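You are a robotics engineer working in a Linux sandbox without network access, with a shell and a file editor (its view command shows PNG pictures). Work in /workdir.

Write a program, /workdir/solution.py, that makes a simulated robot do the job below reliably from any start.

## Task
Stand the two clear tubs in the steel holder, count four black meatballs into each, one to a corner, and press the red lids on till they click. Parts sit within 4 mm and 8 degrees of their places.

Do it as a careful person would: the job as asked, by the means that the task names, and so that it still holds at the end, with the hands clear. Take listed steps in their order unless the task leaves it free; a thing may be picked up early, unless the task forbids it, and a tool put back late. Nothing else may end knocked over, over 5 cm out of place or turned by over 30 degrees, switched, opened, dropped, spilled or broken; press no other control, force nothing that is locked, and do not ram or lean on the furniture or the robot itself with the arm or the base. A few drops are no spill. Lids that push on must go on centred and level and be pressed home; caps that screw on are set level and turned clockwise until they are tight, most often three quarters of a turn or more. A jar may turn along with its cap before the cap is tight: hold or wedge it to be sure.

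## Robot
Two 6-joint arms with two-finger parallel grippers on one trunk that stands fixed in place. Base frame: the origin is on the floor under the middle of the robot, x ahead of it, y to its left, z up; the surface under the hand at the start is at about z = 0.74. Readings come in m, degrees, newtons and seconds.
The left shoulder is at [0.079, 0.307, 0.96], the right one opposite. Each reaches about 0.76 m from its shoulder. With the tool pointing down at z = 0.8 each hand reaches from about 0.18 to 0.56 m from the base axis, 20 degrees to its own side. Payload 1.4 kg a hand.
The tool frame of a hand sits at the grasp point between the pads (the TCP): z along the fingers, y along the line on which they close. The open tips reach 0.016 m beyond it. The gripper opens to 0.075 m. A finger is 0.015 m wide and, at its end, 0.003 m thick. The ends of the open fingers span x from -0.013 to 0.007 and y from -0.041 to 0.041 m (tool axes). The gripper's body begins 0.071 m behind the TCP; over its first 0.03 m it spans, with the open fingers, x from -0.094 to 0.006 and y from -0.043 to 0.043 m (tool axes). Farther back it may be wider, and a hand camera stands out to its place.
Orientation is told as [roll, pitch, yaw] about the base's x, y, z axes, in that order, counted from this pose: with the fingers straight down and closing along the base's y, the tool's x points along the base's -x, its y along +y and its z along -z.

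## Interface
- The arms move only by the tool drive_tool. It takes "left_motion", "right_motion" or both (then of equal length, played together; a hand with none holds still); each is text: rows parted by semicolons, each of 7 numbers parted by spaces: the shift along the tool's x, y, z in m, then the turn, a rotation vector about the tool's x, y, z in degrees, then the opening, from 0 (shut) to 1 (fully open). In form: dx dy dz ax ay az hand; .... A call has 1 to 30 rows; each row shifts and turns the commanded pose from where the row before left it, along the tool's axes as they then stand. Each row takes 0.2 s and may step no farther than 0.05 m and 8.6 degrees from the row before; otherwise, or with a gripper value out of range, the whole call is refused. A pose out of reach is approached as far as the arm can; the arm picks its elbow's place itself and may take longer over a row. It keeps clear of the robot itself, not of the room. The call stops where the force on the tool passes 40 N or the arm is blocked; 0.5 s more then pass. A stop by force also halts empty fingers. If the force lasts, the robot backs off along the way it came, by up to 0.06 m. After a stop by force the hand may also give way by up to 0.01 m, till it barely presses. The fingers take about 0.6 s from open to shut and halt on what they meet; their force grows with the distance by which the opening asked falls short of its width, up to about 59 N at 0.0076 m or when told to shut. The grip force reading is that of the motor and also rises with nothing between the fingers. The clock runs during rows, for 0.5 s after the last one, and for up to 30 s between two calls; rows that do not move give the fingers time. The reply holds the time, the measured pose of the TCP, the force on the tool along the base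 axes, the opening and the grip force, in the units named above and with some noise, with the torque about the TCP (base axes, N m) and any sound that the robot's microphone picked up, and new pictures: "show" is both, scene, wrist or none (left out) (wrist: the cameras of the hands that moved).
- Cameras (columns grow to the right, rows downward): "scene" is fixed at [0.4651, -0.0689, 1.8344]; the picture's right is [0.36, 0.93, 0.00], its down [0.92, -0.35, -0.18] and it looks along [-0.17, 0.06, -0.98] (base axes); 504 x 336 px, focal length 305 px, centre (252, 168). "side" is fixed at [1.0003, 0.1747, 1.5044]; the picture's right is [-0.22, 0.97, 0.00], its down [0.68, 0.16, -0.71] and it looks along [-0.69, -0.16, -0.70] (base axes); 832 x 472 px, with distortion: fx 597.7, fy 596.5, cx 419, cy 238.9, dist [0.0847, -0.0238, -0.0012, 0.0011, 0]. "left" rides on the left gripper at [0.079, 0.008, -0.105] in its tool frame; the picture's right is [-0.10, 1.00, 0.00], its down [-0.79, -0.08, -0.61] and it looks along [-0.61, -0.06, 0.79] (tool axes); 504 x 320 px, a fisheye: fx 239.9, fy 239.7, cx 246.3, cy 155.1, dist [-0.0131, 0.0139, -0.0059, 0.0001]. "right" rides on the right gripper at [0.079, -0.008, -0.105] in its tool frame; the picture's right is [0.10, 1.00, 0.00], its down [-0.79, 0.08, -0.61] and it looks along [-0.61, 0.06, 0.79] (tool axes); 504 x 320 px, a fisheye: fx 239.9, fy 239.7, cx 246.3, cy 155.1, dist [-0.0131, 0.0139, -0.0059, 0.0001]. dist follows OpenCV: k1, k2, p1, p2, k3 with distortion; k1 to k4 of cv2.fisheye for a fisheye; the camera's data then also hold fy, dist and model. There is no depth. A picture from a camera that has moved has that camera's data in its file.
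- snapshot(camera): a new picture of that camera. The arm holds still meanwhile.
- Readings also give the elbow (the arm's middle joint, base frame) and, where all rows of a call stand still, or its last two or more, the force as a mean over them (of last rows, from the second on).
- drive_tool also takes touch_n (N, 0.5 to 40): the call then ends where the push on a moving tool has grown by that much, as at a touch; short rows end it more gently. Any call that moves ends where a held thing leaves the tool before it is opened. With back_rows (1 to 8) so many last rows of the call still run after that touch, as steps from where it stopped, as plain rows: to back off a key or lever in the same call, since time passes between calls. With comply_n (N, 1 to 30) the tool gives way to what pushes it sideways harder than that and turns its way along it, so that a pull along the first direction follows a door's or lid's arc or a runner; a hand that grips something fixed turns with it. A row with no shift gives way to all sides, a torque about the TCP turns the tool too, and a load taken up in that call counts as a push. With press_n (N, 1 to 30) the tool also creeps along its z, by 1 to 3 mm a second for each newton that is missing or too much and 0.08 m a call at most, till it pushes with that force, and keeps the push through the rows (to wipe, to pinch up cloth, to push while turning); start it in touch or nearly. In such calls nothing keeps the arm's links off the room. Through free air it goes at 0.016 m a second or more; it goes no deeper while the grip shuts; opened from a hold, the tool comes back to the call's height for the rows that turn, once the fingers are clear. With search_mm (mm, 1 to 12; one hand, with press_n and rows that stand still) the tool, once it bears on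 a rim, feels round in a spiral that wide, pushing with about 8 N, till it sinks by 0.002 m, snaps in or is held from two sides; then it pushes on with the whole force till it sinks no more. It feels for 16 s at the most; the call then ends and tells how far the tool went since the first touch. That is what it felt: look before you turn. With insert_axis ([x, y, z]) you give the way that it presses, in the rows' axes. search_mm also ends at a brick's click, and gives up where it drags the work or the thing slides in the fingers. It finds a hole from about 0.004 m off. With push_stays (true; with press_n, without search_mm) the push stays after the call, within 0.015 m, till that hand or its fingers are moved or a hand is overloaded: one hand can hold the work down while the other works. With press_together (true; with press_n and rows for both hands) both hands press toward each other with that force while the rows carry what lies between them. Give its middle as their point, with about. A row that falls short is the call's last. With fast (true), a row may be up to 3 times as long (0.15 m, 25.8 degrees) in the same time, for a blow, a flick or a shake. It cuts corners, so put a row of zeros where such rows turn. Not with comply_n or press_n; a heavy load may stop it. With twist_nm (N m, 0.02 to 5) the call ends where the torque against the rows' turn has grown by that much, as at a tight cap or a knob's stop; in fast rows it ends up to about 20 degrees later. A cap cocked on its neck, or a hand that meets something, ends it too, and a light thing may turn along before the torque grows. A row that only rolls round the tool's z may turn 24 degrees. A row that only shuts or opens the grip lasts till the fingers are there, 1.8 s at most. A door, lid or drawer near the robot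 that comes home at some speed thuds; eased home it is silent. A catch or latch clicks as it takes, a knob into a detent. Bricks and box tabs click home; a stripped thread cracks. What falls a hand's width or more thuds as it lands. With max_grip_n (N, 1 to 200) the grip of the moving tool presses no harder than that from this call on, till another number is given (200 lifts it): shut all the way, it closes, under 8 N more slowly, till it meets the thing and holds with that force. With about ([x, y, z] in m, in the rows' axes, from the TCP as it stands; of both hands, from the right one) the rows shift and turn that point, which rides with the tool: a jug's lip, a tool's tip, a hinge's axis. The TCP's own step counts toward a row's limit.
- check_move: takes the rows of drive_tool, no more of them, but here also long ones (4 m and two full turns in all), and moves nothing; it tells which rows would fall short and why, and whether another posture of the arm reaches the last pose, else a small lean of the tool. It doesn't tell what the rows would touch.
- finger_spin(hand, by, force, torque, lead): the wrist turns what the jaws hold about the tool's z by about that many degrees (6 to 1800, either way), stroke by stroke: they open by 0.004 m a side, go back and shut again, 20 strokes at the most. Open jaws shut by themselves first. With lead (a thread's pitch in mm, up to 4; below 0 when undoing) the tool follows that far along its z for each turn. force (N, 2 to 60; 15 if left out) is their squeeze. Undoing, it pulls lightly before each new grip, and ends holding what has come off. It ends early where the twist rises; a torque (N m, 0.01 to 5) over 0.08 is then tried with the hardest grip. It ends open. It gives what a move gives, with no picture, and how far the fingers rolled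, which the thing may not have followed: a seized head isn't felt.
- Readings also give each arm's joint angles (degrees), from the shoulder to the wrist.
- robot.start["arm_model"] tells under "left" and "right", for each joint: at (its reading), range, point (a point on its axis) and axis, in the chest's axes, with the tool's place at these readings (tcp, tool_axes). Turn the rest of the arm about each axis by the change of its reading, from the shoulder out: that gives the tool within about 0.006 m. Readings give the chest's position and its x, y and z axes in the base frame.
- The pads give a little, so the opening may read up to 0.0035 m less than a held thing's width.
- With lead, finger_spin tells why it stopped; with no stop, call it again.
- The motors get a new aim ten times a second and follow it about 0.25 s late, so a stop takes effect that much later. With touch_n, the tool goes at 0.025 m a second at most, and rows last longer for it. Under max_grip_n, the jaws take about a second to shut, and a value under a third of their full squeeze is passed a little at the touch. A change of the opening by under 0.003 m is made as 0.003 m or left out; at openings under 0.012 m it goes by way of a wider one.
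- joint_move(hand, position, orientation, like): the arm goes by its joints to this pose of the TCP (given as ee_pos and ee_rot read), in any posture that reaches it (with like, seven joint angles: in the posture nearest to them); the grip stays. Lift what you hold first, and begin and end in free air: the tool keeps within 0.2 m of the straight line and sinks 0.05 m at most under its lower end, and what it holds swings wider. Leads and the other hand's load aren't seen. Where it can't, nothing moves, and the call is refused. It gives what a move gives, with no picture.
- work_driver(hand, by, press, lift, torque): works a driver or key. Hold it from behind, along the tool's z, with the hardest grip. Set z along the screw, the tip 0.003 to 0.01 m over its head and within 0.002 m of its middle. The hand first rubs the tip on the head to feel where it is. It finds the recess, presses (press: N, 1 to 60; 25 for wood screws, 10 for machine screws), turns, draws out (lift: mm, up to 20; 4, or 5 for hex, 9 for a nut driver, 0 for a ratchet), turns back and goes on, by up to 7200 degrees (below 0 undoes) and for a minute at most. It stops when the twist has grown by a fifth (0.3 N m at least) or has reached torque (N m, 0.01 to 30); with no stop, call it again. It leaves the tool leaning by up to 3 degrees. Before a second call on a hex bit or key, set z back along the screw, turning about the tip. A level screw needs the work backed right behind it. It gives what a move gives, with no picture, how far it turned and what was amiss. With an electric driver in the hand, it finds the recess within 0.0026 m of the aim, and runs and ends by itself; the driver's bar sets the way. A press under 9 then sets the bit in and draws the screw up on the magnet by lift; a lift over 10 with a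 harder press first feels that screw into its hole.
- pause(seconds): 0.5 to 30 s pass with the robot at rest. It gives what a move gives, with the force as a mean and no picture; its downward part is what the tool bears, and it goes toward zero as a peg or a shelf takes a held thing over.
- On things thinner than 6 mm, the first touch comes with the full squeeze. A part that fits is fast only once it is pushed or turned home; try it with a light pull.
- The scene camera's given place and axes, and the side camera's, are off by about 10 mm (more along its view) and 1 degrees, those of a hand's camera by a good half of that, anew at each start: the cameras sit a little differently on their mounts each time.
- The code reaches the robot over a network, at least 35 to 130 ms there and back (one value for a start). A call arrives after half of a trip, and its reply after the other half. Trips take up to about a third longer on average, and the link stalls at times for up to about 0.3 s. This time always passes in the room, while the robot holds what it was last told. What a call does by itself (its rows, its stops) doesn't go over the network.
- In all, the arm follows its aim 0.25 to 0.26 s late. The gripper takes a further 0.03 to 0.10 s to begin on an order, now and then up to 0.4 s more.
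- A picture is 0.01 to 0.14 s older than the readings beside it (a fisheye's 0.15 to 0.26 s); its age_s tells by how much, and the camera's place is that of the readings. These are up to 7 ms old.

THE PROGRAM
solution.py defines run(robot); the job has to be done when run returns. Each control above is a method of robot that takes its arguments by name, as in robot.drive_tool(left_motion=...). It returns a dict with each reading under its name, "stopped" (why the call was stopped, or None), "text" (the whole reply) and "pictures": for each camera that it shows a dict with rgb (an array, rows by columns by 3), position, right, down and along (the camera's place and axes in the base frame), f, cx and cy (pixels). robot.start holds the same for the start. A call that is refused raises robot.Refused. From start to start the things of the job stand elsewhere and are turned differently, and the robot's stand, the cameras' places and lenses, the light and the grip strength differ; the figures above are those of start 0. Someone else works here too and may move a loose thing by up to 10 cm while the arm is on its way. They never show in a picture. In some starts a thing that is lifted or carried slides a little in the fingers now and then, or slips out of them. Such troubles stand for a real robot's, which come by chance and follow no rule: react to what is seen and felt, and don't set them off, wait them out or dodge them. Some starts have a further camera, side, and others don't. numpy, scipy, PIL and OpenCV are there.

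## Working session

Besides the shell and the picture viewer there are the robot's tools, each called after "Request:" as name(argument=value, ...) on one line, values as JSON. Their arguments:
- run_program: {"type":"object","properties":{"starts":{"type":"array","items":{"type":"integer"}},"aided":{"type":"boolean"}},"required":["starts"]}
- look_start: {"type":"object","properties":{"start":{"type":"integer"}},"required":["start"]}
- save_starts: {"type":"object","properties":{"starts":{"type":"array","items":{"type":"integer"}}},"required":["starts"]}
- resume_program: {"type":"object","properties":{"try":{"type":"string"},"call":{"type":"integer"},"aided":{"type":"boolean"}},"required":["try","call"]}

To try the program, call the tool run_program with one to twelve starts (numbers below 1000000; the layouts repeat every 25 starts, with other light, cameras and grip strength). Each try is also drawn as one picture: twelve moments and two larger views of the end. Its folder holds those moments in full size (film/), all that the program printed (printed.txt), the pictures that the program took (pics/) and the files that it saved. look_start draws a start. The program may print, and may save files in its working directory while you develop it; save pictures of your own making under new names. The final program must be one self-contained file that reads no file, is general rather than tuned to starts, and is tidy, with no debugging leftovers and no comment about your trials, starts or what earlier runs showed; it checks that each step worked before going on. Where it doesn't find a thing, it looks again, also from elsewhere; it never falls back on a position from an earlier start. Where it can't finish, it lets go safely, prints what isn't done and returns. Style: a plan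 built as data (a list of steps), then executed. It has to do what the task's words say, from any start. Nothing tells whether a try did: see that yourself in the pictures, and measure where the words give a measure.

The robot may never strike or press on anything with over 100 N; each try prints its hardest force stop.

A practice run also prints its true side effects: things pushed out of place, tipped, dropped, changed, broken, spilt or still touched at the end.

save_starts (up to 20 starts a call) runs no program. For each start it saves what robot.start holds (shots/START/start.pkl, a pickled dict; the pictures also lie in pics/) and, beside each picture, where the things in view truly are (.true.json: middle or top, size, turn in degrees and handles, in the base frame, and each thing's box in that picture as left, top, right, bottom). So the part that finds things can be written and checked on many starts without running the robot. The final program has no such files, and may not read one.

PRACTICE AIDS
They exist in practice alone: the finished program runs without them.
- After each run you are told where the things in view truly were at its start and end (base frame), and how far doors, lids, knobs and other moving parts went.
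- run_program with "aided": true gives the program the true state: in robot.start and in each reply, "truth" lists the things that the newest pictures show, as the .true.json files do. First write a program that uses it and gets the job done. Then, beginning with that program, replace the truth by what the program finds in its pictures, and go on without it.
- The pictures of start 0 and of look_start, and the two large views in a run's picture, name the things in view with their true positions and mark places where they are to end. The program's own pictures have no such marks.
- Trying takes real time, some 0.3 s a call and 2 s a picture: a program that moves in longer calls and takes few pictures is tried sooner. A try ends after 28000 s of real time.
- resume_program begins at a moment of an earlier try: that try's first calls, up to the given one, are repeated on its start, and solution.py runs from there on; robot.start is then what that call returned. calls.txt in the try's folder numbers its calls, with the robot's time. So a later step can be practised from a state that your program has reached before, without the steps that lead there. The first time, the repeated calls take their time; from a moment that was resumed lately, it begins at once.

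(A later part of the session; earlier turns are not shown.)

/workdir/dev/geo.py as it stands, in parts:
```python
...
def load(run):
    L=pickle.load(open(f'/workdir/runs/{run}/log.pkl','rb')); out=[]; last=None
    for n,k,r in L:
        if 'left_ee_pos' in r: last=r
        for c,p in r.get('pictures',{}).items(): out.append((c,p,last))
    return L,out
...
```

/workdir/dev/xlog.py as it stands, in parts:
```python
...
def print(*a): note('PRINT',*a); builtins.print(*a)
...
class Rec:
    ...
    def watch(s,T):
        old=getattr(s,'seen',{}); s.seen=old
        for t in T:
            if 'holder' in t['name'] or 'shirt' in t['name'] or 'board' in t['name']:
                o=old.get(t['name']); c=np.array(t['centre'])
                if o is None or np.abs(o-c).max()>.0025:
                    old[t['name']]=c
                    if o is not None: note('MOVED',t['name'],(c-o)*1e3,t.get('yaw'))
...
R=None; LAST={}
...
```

Request:
run_program(starts=[100,101,102,104,105,107,108,110,112,113,120,124], aided=true)

```text
start 100: the program crashed; ended at 0 s after 0 calls; force stops 0; side effects: none; picture: runs/009_start100/film.png
truly, at the start (base frame, m): portion tub middle [0.395, 0.074, 0.767], turned 51.0 degrees; boiled meatball middle [0.646, -0.038, 0.752], turned 147.0 degrees; boiled meatball middle [0.471, -0.305, 0.763], turned -178.0 degrees; boiled meatball middle [0.646, -0.227, 0.752], turned 27.0 degrees; boiled meatball middle [0.494, -0.205, 0.764], turned -42.0 degrees; portion tub middle [0.343, -0.032, 0.767], turned -135.0 degrees; boiled meatball middle [0.578, -0.143, 0.764], turned 3.0 degrees; boiled meatball middle [0.534, 0.025, 0.763], turned -45.0 degrees; boiled meatball middle [0.564, -0.204, 0.764], turned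 -167.0 degrees; boiled meatball middle [0.529, -0.237, 0.764], turned -33.0 degrees; tub lid middle [0.292, -0.139, 0.762], turned -135.0 degrees; tub lid middle [0.346, -0.232, 0.762], turned -113.0 degrees; grey work board middle [0.442, -0.117, 0.753], turned -135.0 degrees; tub holder middle [0.465, -0.083, 0.759], turned -135.0 degrees
truly, at the end (base frame, m): portion tub middle [0.395, 0.074, 0.767], turned 51.0 degrees; boiled meatball middle [0.646, -0.038, 0.752], turned 147.0 degrees; boiled meatball middle [0.471, -0.305, 0.763], turned -178.0 degrees; boiled meatball middle [0.646, -0.227, 0.752], turned 27.0 degrees; boiled meatball middle [0.494, -0.205, 0.764], turned -42.0 degrees; portion tub middle [0.343, -0.032, 0.767], turned -135.0 degrees; boiled meatball middle [0.578, -0.143, 0.764], turned 3.0 degrees; boiled meatball middle [0.534, 0.025, 0.763], turned -45.0 degrees; boiled meatball middle [0.564, -0.204, 0.764], turned -167.0 degrees; boiled meatball middle [0.529, -0.237, 0.764], turned -33.0 degrees; tub lid middle [0.292, -0.139, 0.762], turned -135.0 degrees; tub lid middle [0.346, -0.232, 0.762], turned -113.0 degrees; grey work board middle [0.442, -0.117, 0.753], turned -135.0 degrees; tub holder middle [0.465, -0.083, 0.759], turned -135.0 degrees
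Traceback (most recent call last):
  File "solution.py", line 1886, in run
    R=Rec(robot)
  File "solution.py", line 1822, in __init__
    def __init__(s,r): s._r=r; s.start=r.start; s.Refused=r.Refused; s.truth=[]; s.F=None; LOG.append(('start',{},r.start)); s.see(r.start)
                                                                                                                             ~~~~~^^^^^^^^^
  File "solution.py", line 1825, in see
    s.watch(r['truth'])
    ~~~~~~~^^^^^^^^^^^^
  File "solution.py", line 1833, in watch
    o=old.get(t['name']); c=np.array(t['centre'])
      ^^^^^^^
AttributeError: 'function' object has no attribute 'get'

start 101: the program crashed; ended at 0 s after 0 calls; force stops 0; side effects: none; picture: runs/009_start101/film.png
truly, at the start (base frame, m): portion tub middle [0.425, 0.148, 0.766], turned 128.0 degrees; boiled meatball middle [0.558, -0.053, 0.764], turned -100.0 degrees; boiled meatball middle [0.68, -0.108, 0.753], turned -132.0 degrees; boiled meatball middle [0.495, -0.134, 0.764], turned -97.0 degrees; boiled meatball middle [0.459, -0.17, 0.764], turned -42.0 degrees; portion tub middle [0.308, 0.003, 0.767], turned -135.0 degrees; boiled meatball middle [0.619, -0.179, 0.753], turned -147.0 degrees; boiled meatball middle [0.394, -0.264, 0.763], turned 3.0 degrees; boiled meatball middle [0.528, -0.168, 0.764], turned -167.0 degrees; boiled meatball middle [0.494, -0.201, 0.764], turned -33.0 degrees; tub lid middle [0.257, -0.104, 0.762], turned -135.0 degrees; tub lid middle [0.349, -0.196, 0.762], turned -135.0 degrees; grey work board middle [0.407, -0.081, 0.753], turned -135.0 degrees; tub holder middle [0.429, -0.047, 0.759], turned -135.0 degrees; red t-shirt middle [0.632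, 0.148, 0.784], its own corners (two of the hem, then the upper outer ends) [[0.572, 0.076, 0.743], [0.626, 0.169, 0.742], [0.667, 0.0, 0.752], [0.541, 0.141, 0.741]], the middle of its top edge [0.733, 0.203, 0.745], 12% lying open
truly, at the end (base frame, m): portion tub middle [0.425, 0.148, 0.766], turned 128.0 degrees; boiled meatball middle [0.558, -0.053, 0.764], turned -100.0 degrees; boiled meatball middle [0.68, -0.108, 0.753], turned -132.0 degrees; boiled meatball middle [0.495, -0.134, 0.764], turned -97.0 degrees; boiled meatball middle [0.459, -0.17, 0.764], turned -42.0 degrees; portion tub middle [0.308, 0.003, 0.767], turned -135.0 degrees; boiled meatball middle [0.619, -0.179, 0.753], turned -147.0 degrees; boiled meatball middle [0.394, -0.264, 0.763], turned 3.0 degrees; boiled meatball middle [0.528, -0.168, 0.764], turned -167.0 degrees; boiled meatball middle [0.494, -0.201, 0.764], turned -33.0 degrees; tub lid middle [0.257, -0.104, 0.762], turned -135.0 degrees; tub lid middle [0.349, -0.196, 0.762], turned -135.0 degrees; grey work board middle [0.407, -0.081, 0.753], turned -135.0 degrees; tub holder middle [0.429, -0.047, 0.759], turned -135.0 degrees; red t-shirt middle [0.632, 0.148, 0.784], its own corners (two of the hem, then the upper outer ends) [[0.572, 0.076, 0.743], [0.626, 0.169, 0.742], [0.667, 0.0, 0.752], [0.541, 0.141, 0.741]], the middle of its top edge [0.733, 0.203, 0.745], 12% lying open
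Traceback (most recent call last):
  File "solution.py", line 1886, in run
    R=Rec(robot)
  File "solution.py", line 1822, in __init__
    def __init__(s,r): s._r=r; s.start=r.start; s.Refused=r.Refused; s.truth=[]; s.F=None; LOG.append(('start',{},r.start)); s.see(r.start)
                                                                                                                             ~~~~~^^^^^^^^^
  File "solution.py", line 1825, in see
    s.watch(r['truth'])
    ~~~~~~~^^^^^^^^^^^^
  File "solution.py", line 1833, in watch
    o=old.get(t['name']); c=np.array(t['centre'])
      ^^^^^^^
AttributeError: 'function' object has no attribute 'get'

start 102: the program crashed; ended at 0 s after 0 calls; force stops 0; side effects: none; picture: runs/009_start102/film.png
truly, at the start (base frame, m): portion tub middle [0.431, 0.109, 0.767], turned -141.0 degrees; boiled meatball middle [0.569, -0.066, 0.764], turned -20.0 degrees; boiled meatball middle [0.445, -0.264, 0.763], turned -174.0 degrees; boiled meatball middle [0.495, -0.134, 0.764], turned -97.0 degrees; boiled meatball middle [0.459, -0.17, 0.764], turned -42.0 degrees; portion tub middle [0.289, 0.033, 0.767], turned 158.0 degrees; boiled meatball middle [0.623, -0.095, 0.764], turned -103.0 degrees; boiled meatball middle [0.563, -0.131, 0.764], turned 78.0 degrees; boiled meatball middle [0.528, -0.168, 0.764], turned -167.0 degrees; boiled meatball middle [0.494, -0.201, 0.764], turned -33.0 degrees; tub lid middle [0.257, -0.104, 0.762], turned -135.0 degrees; tub lid middle [0.349, -0.196, 0.762], turned -135.0 degrees; tub holder middle [0.429, -0.047, 0.759], turned -135.0 degrees; grey work board middle [0.407, -0.081, 0.753], turned -135.0 degrees; red t-shirt middle [0.632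, 0.148, 0.784], its own corners (two of the hem, then the upper outer ends) [[0.572, 0.076, 0.743], [0.626, 0.169, 0.742], [0.667, 0.0, 0.752], [0.541, 0.141, 0.741]], the middle of its top edge [0.733, 0.203, 0.745], 12% lying open
truly, at the end (base frame, m): portion tub middle [0.431, 0.109, 0.767], turned -141.0 degrees; boiled meatball middle [0.569, -0.066, 0.764], turned -20.0 degrees; boiled meatball middle [0.445, -0.264, 0.763], turned -174.0 degrees; boiled meatball middle [0.495, -0.134, 0.764], turned -97.0 degrees; boiled meatball middle [0.459, -0.17, 0.764], turned -42.0 degrees; portion tub middle [0.289, 0.033, 0.767], turned 158.0 degrees; boiled meatball middle [0.623, -0.095, 0.764], turned -103.0 degrees; boiled meatball middle [0.563, -0.131, 0.764], turned 78.0 degrees; boiled meatball middle [0.528, -0.168, 0.764], turned -167.0 degrees; boiled meatball middle [0.494, -0.201, 0.764], turned -33.0 degrees; tub lid middle [0.257, -0.104, 0.762], turned -135.0 degrees; tub lid middle [0.349, -0.196, 0.762], turned -135.0 degrees; tub holder middle [0.429, -0.047, 0.759], turned -135.0 degrees; grey work board middle [0.407, -0.081, 0.753], turned -135.0 degrees; red t-shirt middle [0.632, 0.148, 0.784], its own corners (two of the hem, then the upper outer ends) [[0.572, 0.076, 0.743], [0.626, 0.169, 0.742], [0.667, 0.0, 0.752], [0.541, 0.141, 0.741]], the middle of its top edge [0.733, 0.203, 0.745], 12% lying open
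Traceback (most recent call last):
  File "solution.py", line 1886, in run
    R=Rec(robot)
  File "solution.py", line 1822, in __init__
    def __init__(s,r): s._r=r; s.start=r.start; s.Refused=r.Refused; s.truth=[]; s.F=None; LOG.append(('start',{},r.start)); s.see(r.start)
                                                                                                                             ~~~~~^^^^^^^^^
  File "solution.py", line 1825, in see
    s.watch(r['truth'])
    ~~~~~~~^^^^^^^^^^^^
  File "solution.py", line 1833, in watch
    o=old.get(t['name']); c=np.array(t['centre'])
      ^^^^^^^
AttributeError: 'function' object has no attribute 'get'

start 104: the program crashed; ended at 0 s after 0 calls; force stops 0; side effects: none; picture: runs/009_start104/film.png
truly, at the start (base frame, m): portion tub middle [0.39, 0.074, 0.767], turned -40.0 degrees; boiled meatball middle [0.64, -0.214, 0.753], turned 113.0 degrees; boiled meatball middle [0.399, -0.358, 0.763], turned -130.0 degrees; boiled meatball middle [0.588, -0.154, 0.764], turned 27.0 degrees; boiled meatball middle [0.459, -0.24, 0.764], turned -42.0 degrees; portion tub middle [0.305, -0.05, 0.767], turned -75.0 degrees; boiled meatball middle [0.413, 0.0, 0.763], turned -79.0 degrees; boiled meatball middle [0.45, -0.309, 0.763], turned -8.0 degrees; boiled meatball middle [0.542, -0.024, 0.753], turned -34.0 degrees; boiled meatball middle [0.494, -0.272, 0.764], turned -33.0 degrees; tub lid middle [0.257, -0.175, 0.762], turned -135.0 degrees; tub lid middle [0.333, -0.282, 0.762], turned 173.0 degrees; grey work board middle [0.407, -0.152, 0.753], turned -135.0 degrees; tub holder middle [0.429, -0.118, 0.759], turned -135.0 degrees; red t-shirt middle [0.632, 0.077,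 0.784], its own corners (two of the hem, then the upper outer ends) [[0.572, 0.005, 0.743], [0.626, 0.098, 0.742], [0.667, -0.071, 0.752], [0.541, 0.071, 0.741]], the middle of its top edge [0.733, 0.133, 0.745], 12% lying open
truly, at the end (base frame, m): portion tub middle [0.39, 0.074, 0.767], turned -40.0 degrees; boiled meatball middle [0.64, -0.214, 0.753], turned 113.0 degrees; boiled meatball middle [0.399, -0.358, 0.763], turned -130.0 degrees; boiled meatball middle [0.588, -0.154, 0.764], turned 27.0 degrees; boiled meatball middle [0.459, -0.24, 0.764], turned -42.0 degrees; portion tub middle [0.305, -0.05, 0.767], turned -75.0 degrees; boiled meatball middle [0.413, 0.0, 0.763], turned -79.0 degrees; boiled meatball middle [0.45, -0.309, 0.763], turned -8.0 degrees; boiled meatball middle [0.542, -0.024, 0.753], turned -34.0 degrees; boiled meatball middle [0.494, -0.272, 0.764], turned -33.0 degrees; tub lid middle [0.257, -0.175, 0.762], turned -135.0 degrees; tub lid middle [0.333, -0.282, 0.762], turned 173.0 degrees; grey work board middle [0.407, -0.152, 0.753], turned -135.0 degrees; tub holder middle [0.429, -0.118, 0.759], turned -135.0 degrees; red t-shirt middle [0.632, 0.077, 0.784], its own corners (two of the hem, then the upper outer ends) [[0.572, 0.005, 0.743], [0.626, 0.098, 0.742], [0.667, -0.071, 0.752], [0.541, 0.071, 0.741]], the middle of its top edge [0.733, 0.133, 0.745], 12% lying open
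Traceback (most recent call last):
  File "solution.py", line 1886, in run
    R=Rec(robot)
  File "solution.py", line 1822, in __init__
    def __init__(s,r): s._r=r; s.start=r.start; s.Refused=r.Refused; s.truth=[]; s.F=None; LOG.append(('start',{},r.start)); s.see(r.start)
                                                                                                                             ~~~~~^^^^^^^^^
  File "solution.py", line 1825, in see
    s.watch(r['truth'])
    ~~~~~~~^^^^^^^^^^^^
  File "solution.py", line 1833, in watch
    o=old.get(t['name']); c=np.array(t['centre'])
      ^^^^^^^
AttributeError: 'function' object has no attribute 'get'

start 105: the program crashed; ended at 0 s after 0 calls; force stops 0; side effects: none; picture: runs/009_start105/film.png
truly, at the start (base frame, m): portion tub middle [0.394, 0.037, 0.767], turned -89.0 degrees; boiled meatball middle [0.534, 0.021, 0.751], turned 67.0 degrees; boiled meatball middle [0.531, -0.174, 0.764], turned 6.0 degrees; boiled meatball middle [0.477, -0.207, 0.764], turned 111.0 degrees; boiled meatball middle [0.417, -0.299, 0.763], turned -3.0 degrees; portion tub middle [0.308, -0.067, 0.767], turned -135.0 degrees; boiled meatball middle [0.599, -0.165, 0.764], turned 158.0 degrees; boiled meatball middle [0.563, -0.202, 0.764], turned 78.0 degrees; boiled meatball middle [0.686, -0.146, 0.753], turned -99.0 degrees; boiled meatball middle [0.384, -0.353, 0.763], turned 68.0 degrees; tub lid middle [0.257, -0.175, 0.762], turned -135.0 degrees; tub lid middle [0.349, -0.267, 0.762], turned -135.0 degrees; tub holder middle [0.429, -0.118, 0.759], turned -135.0 degrees; grey work board middle [0.407, -0.152, 0.753], turned -135.0 degrees; red t-shirt middle [0.632, 0.077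, 0.784], its own corners (two of the hem, then the upper outer ends) [[0.572, 0.005, 0.743], [0.626, 0.098, 0.742], [0.667, -0.071, 0.752], [0.541, 0.071, 0.741]], the middle of its top edge [0.733, 0.133, 0.745], 12% lying open
truly, at the end (base frame, m): portion tub middle [0.394, 0.037, 0.767], turned -89.0 degrees; boiled meatball middle [0.534, 0.021, 0.751], turned 67.0 degrees; boiled meatball middle [0.531, -0.174, 0.764], turned 6.0 degrees; boiled meatball middle [0.477, -0.207, 0.764], turned 111.0 degrees; boiled meatball middle [0.417, -0.299, 0.763], turned -3.0 degrees; portion tub middle [0.308, -0.067, 0.767], turned -135.0 degrees; boiled meatball middle [0.599, -0.165, 0.764], turned 158.0 degrees; boiled meatball middle [0.563, -0.202, 0.764], turned 78.0 degrees; boiled meatball middle [0.686, -0.146, 0.753], turned -99.0 degrees; boiled meatball middle [0.384, -0.353, 0.763], turned 68.0 degrees; tub lid middle [0.257, -0.175, 0.762], turned -135.0 degrees; tub lid middle [0.349, -0.267, 0.762], turned -135.0 degrees; tub holder middle [0.429, -0.118, 0.759], turned -135.0 degrees; grey work board middle [0.407, -0.152, 0.753], turned -135.0 degrees; red t-shirt middle [0.632, 0.077, 0.784], its own corners (two of the hem, then the upper outer ends) [[0.572, 0.005, 0.743], [0.626, 0.098, 0.742], [0.667, -0.071, 0.752], [0.541, 0.071, 0.741]], the middle of its top edge [0.733, 0.133, 0.745], 12% lying open
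Traceback (most recent call last):
  File "solution.py", line 1886, in run
    R=Rec(robot)
  File "solution.py", line 1822, in __init__
    def __init__(s,r): s._r=r; s.start=r.start; s.Refused=r.Refused; s.truth=[]; s.F=None; LOG.append(('start',{},r.start)); s.see(r.start)
                                                                                                                             ~~~~~^^^^^^^^^
  File "solution.py", line 1825, in see
    s.watch(r['truth'])
    ~~~~~~~^^^^^^^^^^^^
  File "solution.py", line 1833, in watch
    o=old.get(t['name']); c=np.array(t['centre'])
      ^^^^^^^
AttributeError: 'function' object has no attribute 'get'

start 107: the program crashed; ended at 0 s after 0 calls; force stops 0; side effects: none; picture: runs/009_start107/film.png
truly, at the start (base frame, m): portion tub middle [0.367, 0.102, 0.767], turned 59.0 degrees; boiled meatball middle [0.49, -0.005, 0.763], turned 49.0 degrees; boiled meatball middle [0.44, -0.176, 0.764], turned 72.0 degrees; boiled meatball middle [0.401, -0.261, 0.763], turned -118.0 degrees; boiled meatball middle [0.356, -0.307, 0.763], turned -78.0 degrees; portion tub middle [0.251, -0.011, 0.767], turned -99.0 degrees; boiled meatball middle [0.636, -0.142, 0.753], turned 94.0 degrees; boiled meatball middle [0.528, -0.166, 0.764], turned 78.0 degrees; boiled meatball middle [0.439, -0.295, 0.763], turned 117.0 degrees; boiled meatball middle [0.458, -0.237, 0.764], turned -33.0 degrees; tub lid middle [0.221, -0.139, 0.762], turned -135.0 degrees; tub lid middle [0.276, -0.244, 0.762], turned -26.0 degrees; tub holder middle [0.394, -0.083, 0.759], turned -135.0 degrees; grey work board middle [0.371, -0.117, 0.753], turned -135.0 degrees; red t-shirt middle [0.597, 0.112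, 0.784], its own corners (two of the hem, then the upper outer ends) [[0.536, 0.04, 0.743], [0.591, 0.133, 0.742], [0.631, -0.036, 0.752], [0.506, 0.106, 0.741]], the middle of its top edge [0.698, 0.168, 0.745], 12% lying open
truly, at the end (base frame, m): portion tub middle [0.367, 0.102, 0.767], turned 59.0 degrees; boiled meatball middle [0.49, -0.005, 0.763], turned 49.0 degrees; boiled meatball middle [0.44, -0.176, 0.764], turned 72.0 degrees; boiled meatball middle [0.401, -0.261, 0.763], turned -118.0 degrees; boiled meatball middle [0.356, -0.307, 0.763], turned -78.0 degrees; portion tub middle [0.251, -0.011, 0.767], turned -99.0 degrees; boiled meatball middle [0.636, -0.142, 0.753], turned 94.0 degrees; boiled meatball middle [0.528, -0.166, 0.764], turned 78.0 degrees; boiled meatball middle [0.439, -0.295, 0.763], turned 117.0 degrees; boiled meatball middle [0.458, -0.237, 0.764], turned -33.0 degrees; tub lid middle [0.221, -0.139, 0.762], turned -135.0 degrees; tub lid middle [0.276, -0.244, 0.762], turned -26.0 degrees; tub holder middle [0.394, -0.083, 0.759], turned -135.0 degrees; grey work board middle [0.371, -0.117, 0.753], turned -135.0 degrees; red t-shirt middle [0.597, 0.112, 0.784], its own corners (two of the hem, then the upper outer ends) [[0.536, 0.04, 0.743], [0.591, 0.133, 0.742], [0.631, -0.036, 0.752], [0.506, 0.106, 0.741]], the middle of its top edge [0.698, 0.168, 0.745], 12% lying open
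Traceback (most recent call last):
  File "solution.py", line 1886, in run
    R=Rec(robot)
  File "solution.py", line 1822, in __init__
    def __init__(s,r): s._r=r; s.start=r.start; s.Refused=r.Refused; s.truth=[]; s.F=None; LOG.append(('start',{},r.start)); s.see(r.start)
                                                                                                                             ~~~~~^^^^^^^^^
  File "solution.py", line 1825, in see
    s.watch(r['truth'])
    ~~~~~~~^^^^^^^^^^^^
  File "solution.py", line 1833, in watch
    o=old.get(t['name']); c=np.array(t['centre'])
      ^^^^^^^
AttributeError: 'function' object has no attribute 'get'

start 108: the program crashed; ended at 0 s after 0 calls; force stops 0; side effects: none; picture: runs/009_start108/film.png
truly, at the start (base frame, m): portion tub middle [0.421, 0.033, 0.767], turned 56.0 degrees; boiled meatball middle [0.64, -0.014, 0.751], turned 44.0 degrees; boiled meatball middle [0.602, -0.174, 0.764], turned 6.0 degrees; boiled meatball middle [0.465, -0.03, 0.763], turned 97.0 degrees; boiled meatball middle [0.496, -0.327, 0.763], turned -9.0 degrees; portion tub middle [0.35, -0.056, 0.767], turned 2.0 degrees; boiled meatball middle [0.67, -0.165, 0.764], turned 158.0 degrees; boiled meatball middle [0.611, -0.243, 0.764], turned -75.0 degrees; boiled meatball middle [0.426, -0.225, 0.763], turned 47.0 degrees; boiled meatball middle [0.564, -0.272, 0.764], turned -33.0 degrees; tub lid middle [0.327, -0.175, 0.762], turned -135.0 degrees; tub lid middle [0.379, -0.277, 0.762], turned -132.0 degrees; grey work board middle [0.477, -0.152, 0.753], turned -135.0 degrees; tub holder middle [0.5, -0.118, 0.759], turned -135.0 degrees
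truly, at the end (base frame, m): portion tub middle [0.421, 0.033, 0.767], turned 56.0 degrees; boiled meatball middle [0.64, -0.014, 0.751], turned 44.0 degrees; boiled meatball middle [0.602, -0.174, 0.764], turned 6.0 degrees; boiled meatball middle [0.465, -0.03, 0.763], turned 97.0 degrees; boiled meatball middle [0.496, -0.327, 0.763], turned -9.0 degrees; portion tub middle [0.35, -0.056, 0.767], turned 2.0 degrees; boiled meatball middle [0.67, -0.165, 0.764], turned 158.0 degrees; boiled meatball middle [0.611, -0.243, 0.764], turned -75.0 degrees; boiled meatball middle [0.426, -0.225, 0.763], turned 47.0 degrees; boiled meatball middle [0.564, -0.272, 0.764], turned -33.0 degrees; tub lid middle [0.327, -0.175, 0.762], turned -135.0 degrees; tub lid middle [0.379, -0.277, 0.762], turned -132.0 degrees; grey work board middle [0.477, -0.152, 0.753], turned -135.0 degrees; tub holder middle [0.5, -0.118, 0.759], turned -135.0 degrees
Traceback (most recent call last):
  File "solution.py", line 1886, in run
    R=Rec(robot)
  File "solution.py", line 1822, in __init__
    def __init__(s,r): s._r=r; s.start=r.start; s.Refused=r.Refused; s.truth=[]; s.F=None; LOG.append(('start',{},r.start)); s.see(r.start)
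                                                                                                                             ~~~~~^^^^^^^^^
  File "solution.py", line 1825, in see
    s.watch(r['truth'])
    ~~~~~~~^^^^^^^^^^^^
  File "solution.py", line 1833, in watch
    o=old.get(t['name']); c=np.array(t['centre'])
      ^^^^^^^
AttributeError: 'function' object has no attribute 'get'

start 110: the program crashed; ended at 0 s after 0 calls; force stops 0; side effects: none; picture: runs/009_start110/film.png
truly, at the start (base frame, m): portion tub middle [0.475, 0.017, 0.767], turned 150.0 degrees; boiled meatball middle [0.373, 0.04, 0.753], turned -71.0 degrees; boiled meatball middle [0.602, -0.174, 0.764], turned 6.0 degrees; boiled meatball middle [0.631, -0.068, 0.763], turned -39.0 degrees; boiled meatball middle [0.53, -0.24, 0.764], turned -42.0 degrees; portion tub middle [0.344, -0.044, 0.767], turned 157.0 degrees; boiled meatball middle [0.703, -0.225, 0.753], turned -65.0 degrees; boiled meatball middle [0.674, -0.166, 0.764], turned -158.0 degrees; boiled meatball middle [0.578, -0.269, 0.764], turned 19.0 degrees; boiled meatball middle [0.53, -0.339, 0.763], turned 50.0 degrees; tub lid middle [0.327, -0.175, 0.762], turned -135.0 degrees; tub lid middle [0.411, -0.297, 0.762], turned -1.0 degrees; tub holder middle [0.5, -0.118, 0.759], turned -135.0 degrees; grey work board middle [0.477, -0.152, 0.753], turned -135.0 degrees
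truly, at the end (base frame, m): portion tub middle [0.475, 0.017, 0.767], turned 150.0 degrees; boiled meatball middle [0.373, 0.04, 0.753], turned -71.0 degrees; boiled meatball middle [0.602, -0.174, 0.764], turned 6.0 degrees; boiled meatball middle [0.631, -0.068, 0.763], turned -39.0 degrees; boiled meatball middle [0.53, -0.24, 0.764], turned -42.0 degrees; portion tub middle [0.344, -0.044, 0.767], turned 157.0 degrees; boiled meatball middle [0.703, -0.225, 0.753], turned -65.0 degrees; boiled meatball middle [0.674, -0.166, 0.764], turned -158.0 degrees; boiled meatball middle [0.578, -0.269, 0.764], turned 19.0 degrees; boiled meatball middle [0.53, -0.339, 0.763], turned 50.0 degrees; tub lid middle [0.327, -0.175, 0.762], turned -135.0 degrees; tub lid middle [0.411, -0.297, 0.762], turned -1.0 degrees; tub holder middle [0.5, -0.118, 0.759], turned -135.0 degrees; grey work board middle [0.477, -0.152, 0.753], turned -135.0 degrees
Traceback (most recent call last):
  File "solution.py", line 1886, in run
    R=Rec(robot)
  File "solution.py", line 1822, in __init__
    def __init__(s,r): s._r=r; s.start=r.start; s.Refused=r.Refused; s.truth=[]; s.F=None; LOG.append(('start',{},r.start)); s.see(r.start)
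                                                                                                                             ~~~~~^^^^^^^^^
  File "solution.py", line 1825, in see
    s.watch(r['truth'])
    ~~~~~~~^^^^^^^^^^^^
  File "solution.py", line 1833, in watch
    o=old.get(t['name']); c=np.array(t['centre'])
      ^^^^^^^
AttributeError: 'function' object has no attribute 'get'

start 112: the program crashed; ended at 0 s after 0 calls; force stops 0; side effects: none; picture: runs/009_start112/film.png
truly, at the start (base frame, m): portion tub middle [0.344, 0.082, 0.767], turned -143.0 degrees; boiled meatball middle [0.549, -0.028, 0.753], turned -116.0 degrees; boiled meatball middle [0.496, -0.138, 0.764], turned 6.0 degrees; boiled meatball middle [0.639, -0.096, 0.751], turned 55.0 degrees; boiled meatball middle [0.424, -0.205, 0.764], turned -42.0 degrees; portion tub middle [0.272, -0.032, 0.767], turned -135.0 degrees; boiled meatball middle [0.476, 0.017, 0.763], turned -41.0 degrees; boiled meatball middle [0.551, -0.168, 0.764], turned 129.0 degrees; boiled meatball middle [0.372, -0.274, 0.763], turned -36.0 degrees; boiled meatball middle [0.458, -0.237, 0.764], turned -33.0 degrees; tub lid middle [0.221, -0.139, 0.762], turned -135.0 degrees; tub lid middle [0.286, -0.24, 0.762], turned 120.0 degrees; tub holder middle [0.394, -0.083, 0.759], turned -135.0 degrees; grey work board middle [0.371, -0.117, 0.753], turned -135.0 degrees; red t-shirt middle [0.597, 0.112, 0.784], its own corners (two of the hem, then the upper outer ends) [[0.536, 0.04, 0.743], [0.591, 0.133, 0.742], [0.631, -0.036, 0.752], [0.506, 0.106, 0.741]], the middle of its top edge [0.698, 0.168, 0.745], 12% lying open
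truly, at the end (base frame, m): portion tub middle [0.344, 0.082, 0.767], turned -143.0 degrees; boiled meatball middle [0.549, -0.028, 0.753], turned -116.0 degrees; boiled meatball middle [0.496, -0.138, 0.764], turned 6.0 degrees; boiled meatball middle [0.639, -0.096, 0.751], turned 55.0 degrees; boiled meatball middle [0.424, -0.205, 0.764], turned -42.0 degrees; portion tub middle [0.272, -0.032, 0.767], turned -135.0 degrees; boiled meatball middle [0.476, 0.017, 0.763], turned -41.0 degrees; boiled meatball middle [0.551, -0.168, 0.764], turned 129.0 degrees; boiled meatball middle [0.372, -0.274, 0.763], turned -36.0 degrees; boiled meatball middle [0.458, -0.237, 0.764], turned -33.0 degrees; tub lid middle [0.221, -0.139, 0.762], turned -135.0 degrees; tub lid middle [0.286, -0.24, 0.762], turned 120.0 degrees; tub holder middle [0.394, -0.083, 0.759], turned -135.0 degrees; grey work board middle [0.371, -0.117, 0.753], turned -135.0 degrees; red t-shirt middle [0.597, 0.112, 0.784], its own corners (two of the hem, then the upper outer ends) [[0.536, 0.04, 0.743], [0.591, 0.133, 0.742], [0.631, -0.036, 0.752], [0.506, 0.106, 0.741]], the middle of its top edge [0.698, 0.168, 0.745], 12% lying open
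Traceback (most recent call last):
  File "solution.py", line 1886, in run
    R=Rec(robot)
  File "solution.py", line 1822, in __init__
    def __init__(s,r): s._r=r; s.start=r.start; s.Refused=r.Refused; s.truth=[]; s.F=None; LOG.append(('start',{},r.start)); s.see(r.start)
                                                                                                                             ~~~~~^^^^^^^^^
  File "solution.py", line 1825, in see
    s.watch(r['truth'])
    ~~~~~~~^^^^^^^^^^^^
  File "solution.py", line 1833, in watch
    o=old.get(t['name']); c=np.array(t['centre'])
      ^^^^^^^
AttributeError: 'function' object has no attribute 'get'

start 113: the program crashed; ended at 0 s after 0 calls; force stops 0; side effects: none; picture: runs/009_start113/film.png
truly, at the start (base frame, m): portion tub middle [0.491, 0.117, 0.767], turned -135.0 degrees; boiled meatball middle [0.662, -0.119, 0.764], turned -7.0 degrees; boiled meatball middle [0.595, 0.108, 0.763], turned -16.0 degrees; boiled meatball middle [0.484, -0.142, 0.763], turned -46.0 degrees; boiled meatball middle [0.645, 0.109, 0.753], turned -144.0 degrees; portion tub middle [0.427, 0.032, 0.767], turned 32.0 degrees; boiled meatball middle [0.431, -0.104, 0.763], turned -129.0 degrees; boiled meatball middle [0.605, -0.073, 0.764], turned 124.0 degrees; boiled meatball middle [0.574, -0.139, 0.764], turned 1.0 degrees; boiled meatball middle [0.575, 0.172, 0.752], turned 96.0 degrees; tub lid middle [0.363, -0.069, 0.762], turned -135.0 degrees; tub lid middle [0.521, -0.221, 0.762], turned 1.0 degrees; grey work board middle [0.513, -0.046, 0.753], turned -135.0 degrees; tub holder middle [0.535, -0.012, 0.759], turned -135.0 degrees; red t-shirt middle [0.738, 0.183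, 0.784], its own corners (two of the hem, then the upper outer ends) [[0.678, 0.111, 0.743], [0.733, 0.204, 0.742], [0.773, 0.035, 0.752], [0.647, 0.177, 0.741]], the middle of its top edge [0.839, 0.239, 0.745], 12% lying open
truly, at the end (base frame, m): portion tub middle [0.491, 0.117, 0.767], turned -135.0 degrees; boiled meatball middle [0.662, -0.119, 0.764], turned -7.0 degrees; boiled meatball middle [0.595, 0.108, 0.763], turned -16.0 degrees; boiled meatball middle [0.484, -0.142, 0.763], turned -46.0 degrees; boiled meatball middle [0.645, 0.109, 0.753], turned -144.0 degrees; portion tub middle [0.427, 0.032, 0.767], turned 32.0 degrees; boiled meatball middle [0.431, -0.104, 0.763], turned -129.0 degrees; boiled meatball middle [0.605, -0.073, 0.764], turned 124.0 degrees; boiled meatball middle [0.574, -0.139, 0.764], turned 1.0 degrees; boiled meatball middle [0.575, 0.172, 0.752], turned 96.0 degrees; tub lid middle [0.363, -0.069, 0.762], turned -135.0 degrees; tub lid middle [0.521, -0.221, 0.762], turned 1.0 degrees; grey work board middle [0.513, -0.046, 0.753], turned -135.0 degrees; tub holder middle [0.535, -0.012, 0.759], turned -135.0 degrees; red t-shirt middle [0.738, 0.183, 0.784], its own corners (two of the hem, then the upper outer ends) [[0.678, 0.111, 0.743], [0.733, 0.204, 0.742], [0.773, 0.035, 0.752], [0.647, 0.177, 0.741]], the middle of its top edge [0.839, 0.239, 0.745], 12% lying open
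Traceback (most recent call last):
  File "solution.py", line 1886, in run
    R=Rec(robot)
  File "solution.py", line 1822, in __init__
    def __init__(s,r): s._r=r; s.start=r.start; s.Refused=r.Refused; s.truth=[]; s.F=None; LOG.append(('start',{},r.start)); s.see(r.start)
                                                                                                                             ~~~~~^^^^^^^^^
  File "solution.py", line 1825, in see
    s.watch(r['truth'])
    ~~~~~~~^^^^^^^^^^^^
  File "solution.py", line 1833, in watch
    o=old.get(t['name']); c=np.array(t['centre'])
      ^^^^^^^
AttributeError: 'function' object has no attribute 'get'

start 120: the program crashed; ended at 0 s after 0 calls; force stops 0; side effects: none; picture: runs/009_start120/film.png
truly, at the start (base frame, m): portion tub middle [0.421, -0.025, 0.767], turned -135.0 degrees; boiled meatball middle [0.595, -0.045, 0.751], turned -163.0 degrees; boiled meatball middle [0.567, -0.209, 0.764], turned 6.0 degrees; boiled meatball middle [0.53, -0.24, 0.764], turned -97.0 degrees; boiled meatball middle [0.433, -0.379, 0.763], turned 11.0 degrees; portion tub middle [0.325, -0.1, 0.767], turned -150.0 degrees; boiled meatball middle [0.703, -0.173, 0.752], turned 138.0 degrees; boiled meatball middle [0.598, -0.237, 0.764], turned 78.0 degrees; boiled meatball middle [0.564, -0.274, 0.764], turned -167.0 degrees; boiled meatball middle [0.514, 0.038, 0.753], turned -65.0 degrees; tub lid middle [0.292, -0.21, 0.762], turned -135.0 degrees; tub lid middle [0.348, -0.286, 0.762], turned -121.0 degrees; tub holder middle [0.465, -0.154, 0.759], turned -135.0 degrees; grey work board middle [0.442, -0.187, 0.753], turned -135.0 degrees; red t-shirt middle [0.668, 0.042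, 0.784], its own corners (two of the hem, then the upper outer ends) [[0.607, -0.03, 0.743], [0.662, 0.063, 0.742], [0.702, -0.106, 0.752], [0.577, 0.035, 0.741]], the middle of its top edge [0.769, 0.097, 0.745], 12% lying open
truly, at the end (base frame, m): portion tub middle [0.421, -0.025, 0.767], turned -135.0 degrees; boiled meatball middle [0.595, -0.045, 0.751], turned -163.0 degrees; boiled meatball middle [0.567, -0.209, 0.764], turned 6.0 degrees; boiled meatball middle [0.53, -0.24, 0.764], turned -97.0 degrees; boiled meatball middle [0.433, -0.379, 0.763], turned 11.0 degrees; portion tub middle [0.325, -0.1, 0.767], turned -150.0 degrees; boiled meatball middle [0.703, -0.173, 0.752], turned 138.0 degrees; boiled meatball middle [0.598, -0.237, 0.764], turned 78.0 degrees; boiled meatball middle [0.564, -0.274, 0.764], turned -167.0 degrees; boiled meatball middle [0.514, 0.038, 0.753], turned -65.0 degrees; tub lid middle [0.292, -0.21, 0.762], turned -135.0 degrees; tub lid middle [0.348, -0.286, 0.762], turned -121.0 degrees; tub holder middle [0.465, -0.154, 0.759], turned -135.0 degrees; grey work board middle [0.442, -0.187, 0.753], turned -135.0 degrees; red t-shirt middle [0.668, 0.042, 0.784], its own corners (two of the hem, then the upper outer ends) [[0.607, -0.03, 0.743], [0.662, 0.063, 0.742], [0.702, -0.106, 0.752], [0.577, 0.035, 0.741]], the middle of its top edge [0.769, 0.097, 0.745], 12% lying open
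Traceback (most recent call last):
  File "solution.py", line 1886, in run
    R=Rec(robot)
  File "solution.py", line 1822, in __init__
    def __init__(s,r): s._r=r; s.start=r.start; s.Refused=r.Refused; s.truth=[]; s.F=None; LOG.append(('start',{},r.start)); s.see(r.start)
                                                                                                                             ~~~~~^^^^^^^^^
  File "solution.py", line 1825, in see
    s.watch(r['truth'])
    ~~~~~~~^^^^^^^^^^^^
  File "solution.py", line 1833, in watch
    o=old.get(t['name']); c=np.array(t['centre'])
      ^^^^^^^
AttributeError: 'function' object has no attribute 'get'

start 124: the program crashed; ended at 0 s after 0 calls; force stops 0; side effects: none; picture: runs/009_start124/film.png
truly, at the start (base frame, m): portion tub middle [0.365, 0.098, 0.767], turned -67.0 degrees; boiled meatball middle [0.531, 0.018, 0.751], turned 148.0 degrees; boiled meatball middle [0.496, -0.138, 0.764], turned 6.0 degrees; boiled meatball middle [0.579, -0.253, 0.751], turned 142.0 degrees; boiled meatball middle [0.424, -0.205, 0.764], turned -42.0 degrees; portion tub middle [0.28, -0.047, 0.767], turned 123.0 degrees; boiled meatball middle [0.31, -0.184, 0.763], turned 1.0 degrees; boiled meatball middle [0.556, -0.163, 0.764], turned 62.0 degrees; boiled meatball middle [0.336, -0.251, 0.763], turned 123.0 degrees; boiled meatball middle [0.458, -0.237, 0.764], turned -33.0 degrees; tub lid middle [0.221, -0.139, 0.762], turned -135.0 degrees; tub lid middle [0.395, -0.296, 0.762], turned -35.0 degrees; tub holder middle [0.394, -0.083, 0.759], turned -135.0 degrees; grey work board middle [0.371, -0.117, 0.753], turned -135.0 degrees; red t-shirt middle [0.597, 0.112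, 0.784], its own corners (two of the hem, then the upper outer ends) [[0.536, 0.04, 0.743], [0.591, 0.133, 0.742], [0.631, -0.036, 0.752], [0.506, 0.106, 0.741]], the middle of its top edge [0.698, 0.168, 0.745], 12% lying open
truly, at the end (base frame, m): portion tub middle [0.365, 0.098, 0.767], turned -67.0 degrees; boiled meatball middle [0.531, 0.018, 0.751], turned 148.0 degrees; boiled meatball middle [0.496, -0.138, 0.764], turned 6.0 degrees; boiled meatball middle [0.579, -0.253, 0.751], turned 142.0 degrees; boiled meatball middle [0.424, -0.205, 0.764], turned -42.0 degrees; portion tub middle [0.28, -0.047, 0.767], turned 123.0 degrees; boiled meatball middle [0.31, -0.184, 0.763], turned 1.0 degrees; boiled meatball middle [0.556, -0.163, 0.764], turned 62.0 degrees; boiled meatball middle [0.336, -0.251, 0.763], turned 123.0 degrees; boiled meatball middle [0.458, -0.237, 0.764], turned -33.0 degrees; tub lid middle [0.221, -0.139, 0.762], turned -135.0 degrees; tub lid middle [0.395, -0.296, 0.762], turned -35.0 degrees; tub holder middle [0.394, -0.083, 0.759], turned -135.0 degrees; grey work board middle [0.371, -0.117, 0.753], turned -135.0 degrees; red t-shirt middle [0.597, 0.112, 0.784], its own corners (two of the hem, then the upper outer ends) [[0.536, 0.04, 0.743], [0.591, 0.133, 0.742], [0.631, -0.036, 0.752], [0.506, 0.106, 0.741]], the middle of its top edge [0.698, 0.168, 0.745], 12% lying open
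Traceback (most recent call last):
  File "solution.py", line 1886, in run
    R=Rec(robot)
  File "solution.py", line 1822, in __init__
    def __init__(s,r): s._r=r; s.start=r.start; s.Refused=r.Refused; s.truth=[]; s.F=None; LOG.append(('start',{},r.start)); s.see(r.start)
                                                                                                                             ~~~~~^^^^^^^^^
  File "solution.py", line 1825, in see
    s.watch(r['truth'])
    ~~~~~~~^^^^^^^^^^^^
  File "solution.py", line 1833, in watch
    o=old.get(t['name']); c=np.array(t['centre'])
      ^^^^^^^
AttributeError: 'function' object has no attribute 'get'
```

```bash
cd /workdir; rm -rf runs/009_*; sed -i "s/old=getattr(s,'seen',{}); s.seen=old/old=s.seen/; s/s._r=r; s.start/s.seen={}; s._r=r; s.start/" dev/xlog.py; dev/mk dev/xlog.py
cat > dev/smoke.py <<'E'
# replays the nearest logged reply: only to shake out Python errors
import sys,pickle,glob,runpy,os,numpy as np
from scipy.spatial.transform import Rotation as Ro
LOG=pickle.load(open(glob.glob('/workdir/runs/'+sys.argv[1])[0]+'/log.pkl','rb'))[0]; N=int(sys.argv[2])
D=np.diag([-1.,1,-1])
def T(r,h): return np.array(r[h+'_ee_pos']),Ro.from_euler('xyz',r[h+'_ee_rot'],degrees=True).as_matrix()@D
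class Done(BaseException): pass
class Robot:
    class Refused(Exception): pass
    start=LOG[0][2]; n=0
    def __init__(s): s.c={h:T(s.start,h) for h in('left','right')}; s.L={h:[(T(r,h),r) for n,k,r in LOG[:185] if h+'_motion' in k] for h in s.c}; s.w={'left':.075,'right':.075}
    def snapshot(s,camera): return [r for n,k,r in LOG if n=='snapshot' and k['camera']==camera][0]
    def drive_tool(s,**k):
        s.n+=1
        if s.n>N: raise Done
        h='left' if 'left_motion' in k else 'right'; p,R=s.c[h]
        for row in k[h+'_motion'].split(';'):
            v=np.array(row.split(),float); assert np.isfinite(v).all() and np.linalg.norm(v[:3])<=.05 and np.linalg.norm(v[3:6])<=8.6; p=p+R@v[:3]; R=R@Ro.from_rotvec(v[3:6],degrees=True).as_matrix()
        s.c[h]=p,R
        C=[x for x in s.L[h] if 'show' not in k or h in x[1]['pictures']] or [((p,R),s.start)]
        t,r=min(C,key=lambda x:np.linalg.norm(x[0][0]-p)+.03*np.linalg.norm(x[0][1]-R)+abs(x[1][h+'_gripper_width']-v[6]*.075)*(1 if v[6] else 0)+(0.03*(x[1][h+'_grasp_force']<3) if not v[6] else 0))
        return dict(r,stopped=None)
os.makedirs('/tmp/smoke',exist_ok=True); os.chdir('/tmp/smoke')
try: runpy.run_path('/workdir/solution.py')['run'](Robot())
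except Done: print('cut')
E
OMP_NUM_THREADS=1 timeout 500 python dev/smoke.py '008*' 160 2>&1 | tail -20 | cut -c1-200; grep -c . /tmp/smoke/notes.txt; grep "=====\|inspect" /tmp/smoke/notes.txt | cut -c1-200
```

```text
stand tub 1 in the holder: the fingers missed the tub
stand tub 2 in the holder: the fingers missed the tub
stand tub 2 in the holder: the fingers missed the tub
stand tub 2 in the holder: the fingers missed the tub
stand tub 2 in the holder: the fingers missed the tub
stand tub 2 in the holder: the fingers missed the tub
stand tub 2 in the holder: the fingers missed the tub
stand tub 2 in the holder: the fingers missed the tub
not done: stand tub 1 in the holder
not done: stand tub 2 in the holder
not done: put ball 1 into tub 1
not done: put ball 2 into tub 1
not done: put ball 3 into tub 1
not done: put ball 4 into tub 1
not done: put ball 1 into tub 2
not done: put ball 2 into tub 2
not done: put ball 3 into tub 2
not done: put ball 4 into tub 2
not done: press the lid onto tub 1
not done: press the lid onto tub 2
250
[0] ===== find the things cpu 1
[6] ===== stand tub 1 in the holder cpu 14
[53] ===== stand tub 2 in the holder cpu 38
[95] ===== put ball 1 into tub 1 cpu 56
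[95] ===== put ball 2 into tub 1 cpu 56
[95] ===== put ball 3 into tub 1 cpu 56
[95] ===== put ball 4 into tub 1 cpu 56
[95] ===== put ball 1 into tub 2 cpu 56
[95] ===== put ball 2 into tub 2 cpu 56
[95] ===== put ball 3 into tub 2 cpu 56
[95] ===== put ball 4 into tub 2 cpu 56
[95] ===== press the lid onto tub 1 cpu 56
[95] ===== press the lid onto tub 2 cpu 56
```

Request:
run_program(starts=[101,113], aided=true)

```text
start 101: the program ran to its end; ended at 477 s after 157 calls; force stops 0; side effects: po tub0 is still touched; picture: runs/010_start101/film.png
truly, at the start (base frame, m): portion tub middle [0.425, 0.148, 0.766], turned 128.0 degrees; boiled meatball middle [0.558, -0.053, 0.764], turned -100.0 degrees; boiled meatball middle [0.68, -0.108, 0.753], turned -132.0 degrees; boiled meatball middle [0.495, -0.134, 0.764], turned -97.0 degrees; boiled meatball middle [0.459, -0.17, 0.764], turned -42.0 degrees; portion tub middle [0.308, 0.003, 0.767], turned -135.0 degrees; boiled meatball middle [0.619, -0.179, 0.753], turned -147.0 degrees; boiled meatball middle [0.394, -0.264, 0.763], turned 3.0 degrees; boiled meatball middle [0.528, -0.168, 0.764], turned -167.0 degrees; boiled meatball middle [0.494, -0.201, 0.764], turned -33.0 degrees; tub lid middle [0.257, -0.104, 0.762], turned -135.0 degrees; tub lid middle [0.349, -0.196, 0.762], turned -135.0 degrees; grey work board middle [0.407, -0.081, 0.753], turned -135.0 degrees; tub holder middle [0.429, -0.047, 0.759], turned -135.0 degrees; red t-shirt middle [0.632, 0.148, 0.784], its own corners (two of the hem, then the upper outer ends) [[0.572, 0.076, 0.743], [0.626, 0.169, 0.742], [0.667, 0.0, 0.752], [0.541, 0.141, 0.741]], the middle of its top edge [0.733, 0.203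, 0.745], 12% lying open
truly, at the end (base frame, m): portion tub middle [0.104, 0.216, 0.893], turned 167.0 degrees; boiled meatball middle [0.558, -0.053, 0.764], turned -100.0 degrees; boiled meatball middle [0.68, -0.108, 0.753], turned -132.0 degrees; boiled meatball middle [0.492, -0.022, 0.773], turned -125.0 degrees; boiled meatball middle [0.459, -0.17, 0.764], turned -42.0 degrees; portion tub middle [0.469, -0.021, 0.775], turned -135.0 degrees; boiled meatball middle [0.619, -0.179, 0.753], turned -147.0 degrees; boiled meatball middle [0.467, -0.042, 0.773], turned 44.0 degrees; boiled meatball middle [0.449, -0.022, 0.773], turned -137.0 degrees; boiled meatball middle [0.469, 0.0, 0.773], turned -32.0 degrees; tub lid middle [0.257, -0.104, 0.762], turned -135.0 degrees; tub lid middle [0.469, -0.021, 0.798], turned -134.0 degrees
stand tub 2 in the holder: the holder is not where it was seen
stand tub 2 in the holder: the place is out of reach with this grip
stand tub 2 in the holder: the tub is not where it was seen
stand tub 2 in the holder: the tub is not where it was seen
stand tub 2 in the holder: the tub is not where it was seen
stand tub 2 in the holder: the tub is not where it was seen
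stand tub 2 in the holder: the tub is not where it was seen
not done: stand tub 2 in the holder
not done: put ball 1 into tub 2
not done: put ball 2 into tub 2
not done: put ball 3 into tub 2
not done: put ball 4 into tub 2
not done: press the lid onto tub 2

start 113: the program ran to its end; ended at 685 s after 228 calls; force stops 2, the hardest at 40 N; side effects: none; picture: runs/010_start113/film.png
truly, at the start (base frame, m): portion tub middle [0.491, 0.117, 0.767], turned -135.0 degrees; boiled meatball middle [0.662, -0.119, 0.764], turned -7.0 degrees; boiled meatball middle [0.595, 0.108, 0.763], turned -16.0 degrees; boiled meatball middle [0.484, -0.142, 0.763], turned -46.0 degrees; boiled meatball middle [0.645, 0.109, 0.753], turned -144.0 degrees; portion tub middle [0.427, 0.032, 0.767], turned 32.0 degrees; boiled meatball middle [0.431, -0.104, 0.763], turned -129.0 degrees; boiled meatball middle [0.605, -0.073, 0.764], turned 124.0 degrees; boiled meatball middle [0.574, -0.139, 0.764], turned 1.0 degrees; boiled meatball middle [0.575, 0.172, 0.752], turned 96.0 degrees; tub lid middle [0.363, -0.069, 0.762], turned -135.0 degrees; tub lid middle [0.521, -0.221, 0.762], turned 1.0 degrees; grey work board middle [0.513, -0.046, 0.753], turned -135.0 degrees; tub holder middle [0.535, -0.012, 0.759], turned -135.0 degrees; red t-shirt middle [0.738, 0.183, 0.784], its own corners (two of the hem, then the upper outer ends) [[0.678, 0.111, 0.743], [0.733, 0.204, 0.742], [0.773, 0.035, 0.752], [0.647, 0.177, 0.741]], the middle of its top edge [0.839, 0.239, 0.745], 12% lying open
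truly, at the end (base frame, m): portion tub middle [0.594, -0.156, 0.782], turned -43.0 degrees; boiled meatball middle [0.663, -0.122, 0.764], turned -7.0 degrees; boiled meatball middle [0.597, 0.105, 0.763], turned -16.0 degrees; boiled meatball middle [0.484, -0.146, 0.763], turned -45.0 degrees; boiled meatball middle [0.645, 0.109, 0.753], turned -144.0 degrees; portion tub middle [0.571, -0.244, 0.78], turned -176.0 degrees; boiled meatball middle [0.396, -0.106, 0.761], turned -56.0 degrees; boiled meatball middle [0.609, -0.075, 0.764], turned 127.0 degrees; boiled meatball middle [0.62, -0.136, 0.764], turned 25.0 degrees; boiled meatball middle [0.575, 0.172, 0.752], turned 96.0 degrees; tub lid middle [0.343, -0.051, 0.762], turned -140.0 degrees; tub lid middle [0.523, -0.25, 0.762], turned -18.0 degrees
stand tub 1 in the holder: the right arm stopped in row 9 (right hand): the arm was blocked (hand on something outside); the commanded pose is now the measured one
stand tub 1 in the holder: the right arm stopped in row 3 (right hand): the force on the tool passed its limit at 40 N (the readings are from after the stop); the commanded pose is now the measured one
stand tub 1 in the holder: the right arm stopped in row 3 (right hand): the arm was blocked; the commanded pose is now the measured one
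stand tub 1 in the holder: the place is out of reach with this grip
stand tub 1 in the holder: the tub caught on the holder
stand tub 1 in the holder: the right arm stopped in row 11 (right hand): the arm was blocked (hand on something outside); the commanded pose is now the measured one
stand tub 1 in the holder: the place is out of reach with this grip
stand tub 2 in the holder: the right arm stopped in row 22 (right hand): the force on the tool passed its limit at 40 N (the readings are from after the stop); the commanded pose is now the measured one
stand tub 2 in the holder: the tub does not stand in the holder
stand tub 2 in the holder: the tub is not where it was seen
stand tub 2 in the holder: the tub is not where it was seen
stand tub 2 in the holder: the tub is not where it was seen
stand tub 2 in the holder: the tub is not where it was seen
stand tub 2 in the holder: the tub is not where it was seen
not done: stand tub 1 in the holder
not done: stand tub 2 in the holder
not done: put ball 1 into tub 1
not done: put ball 2 into tub 1
not done: put ball 3 into tub 1
not done: put ball 4 into tub 1
not done: put ball 1 into tub 2
not done: put ball 2 into tub 2
not done: put ball 3 into tub 2
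not done: put ball 4 into tub 2
not done: press the lid onto tub 1
not done: press the lid onto tub 2
```

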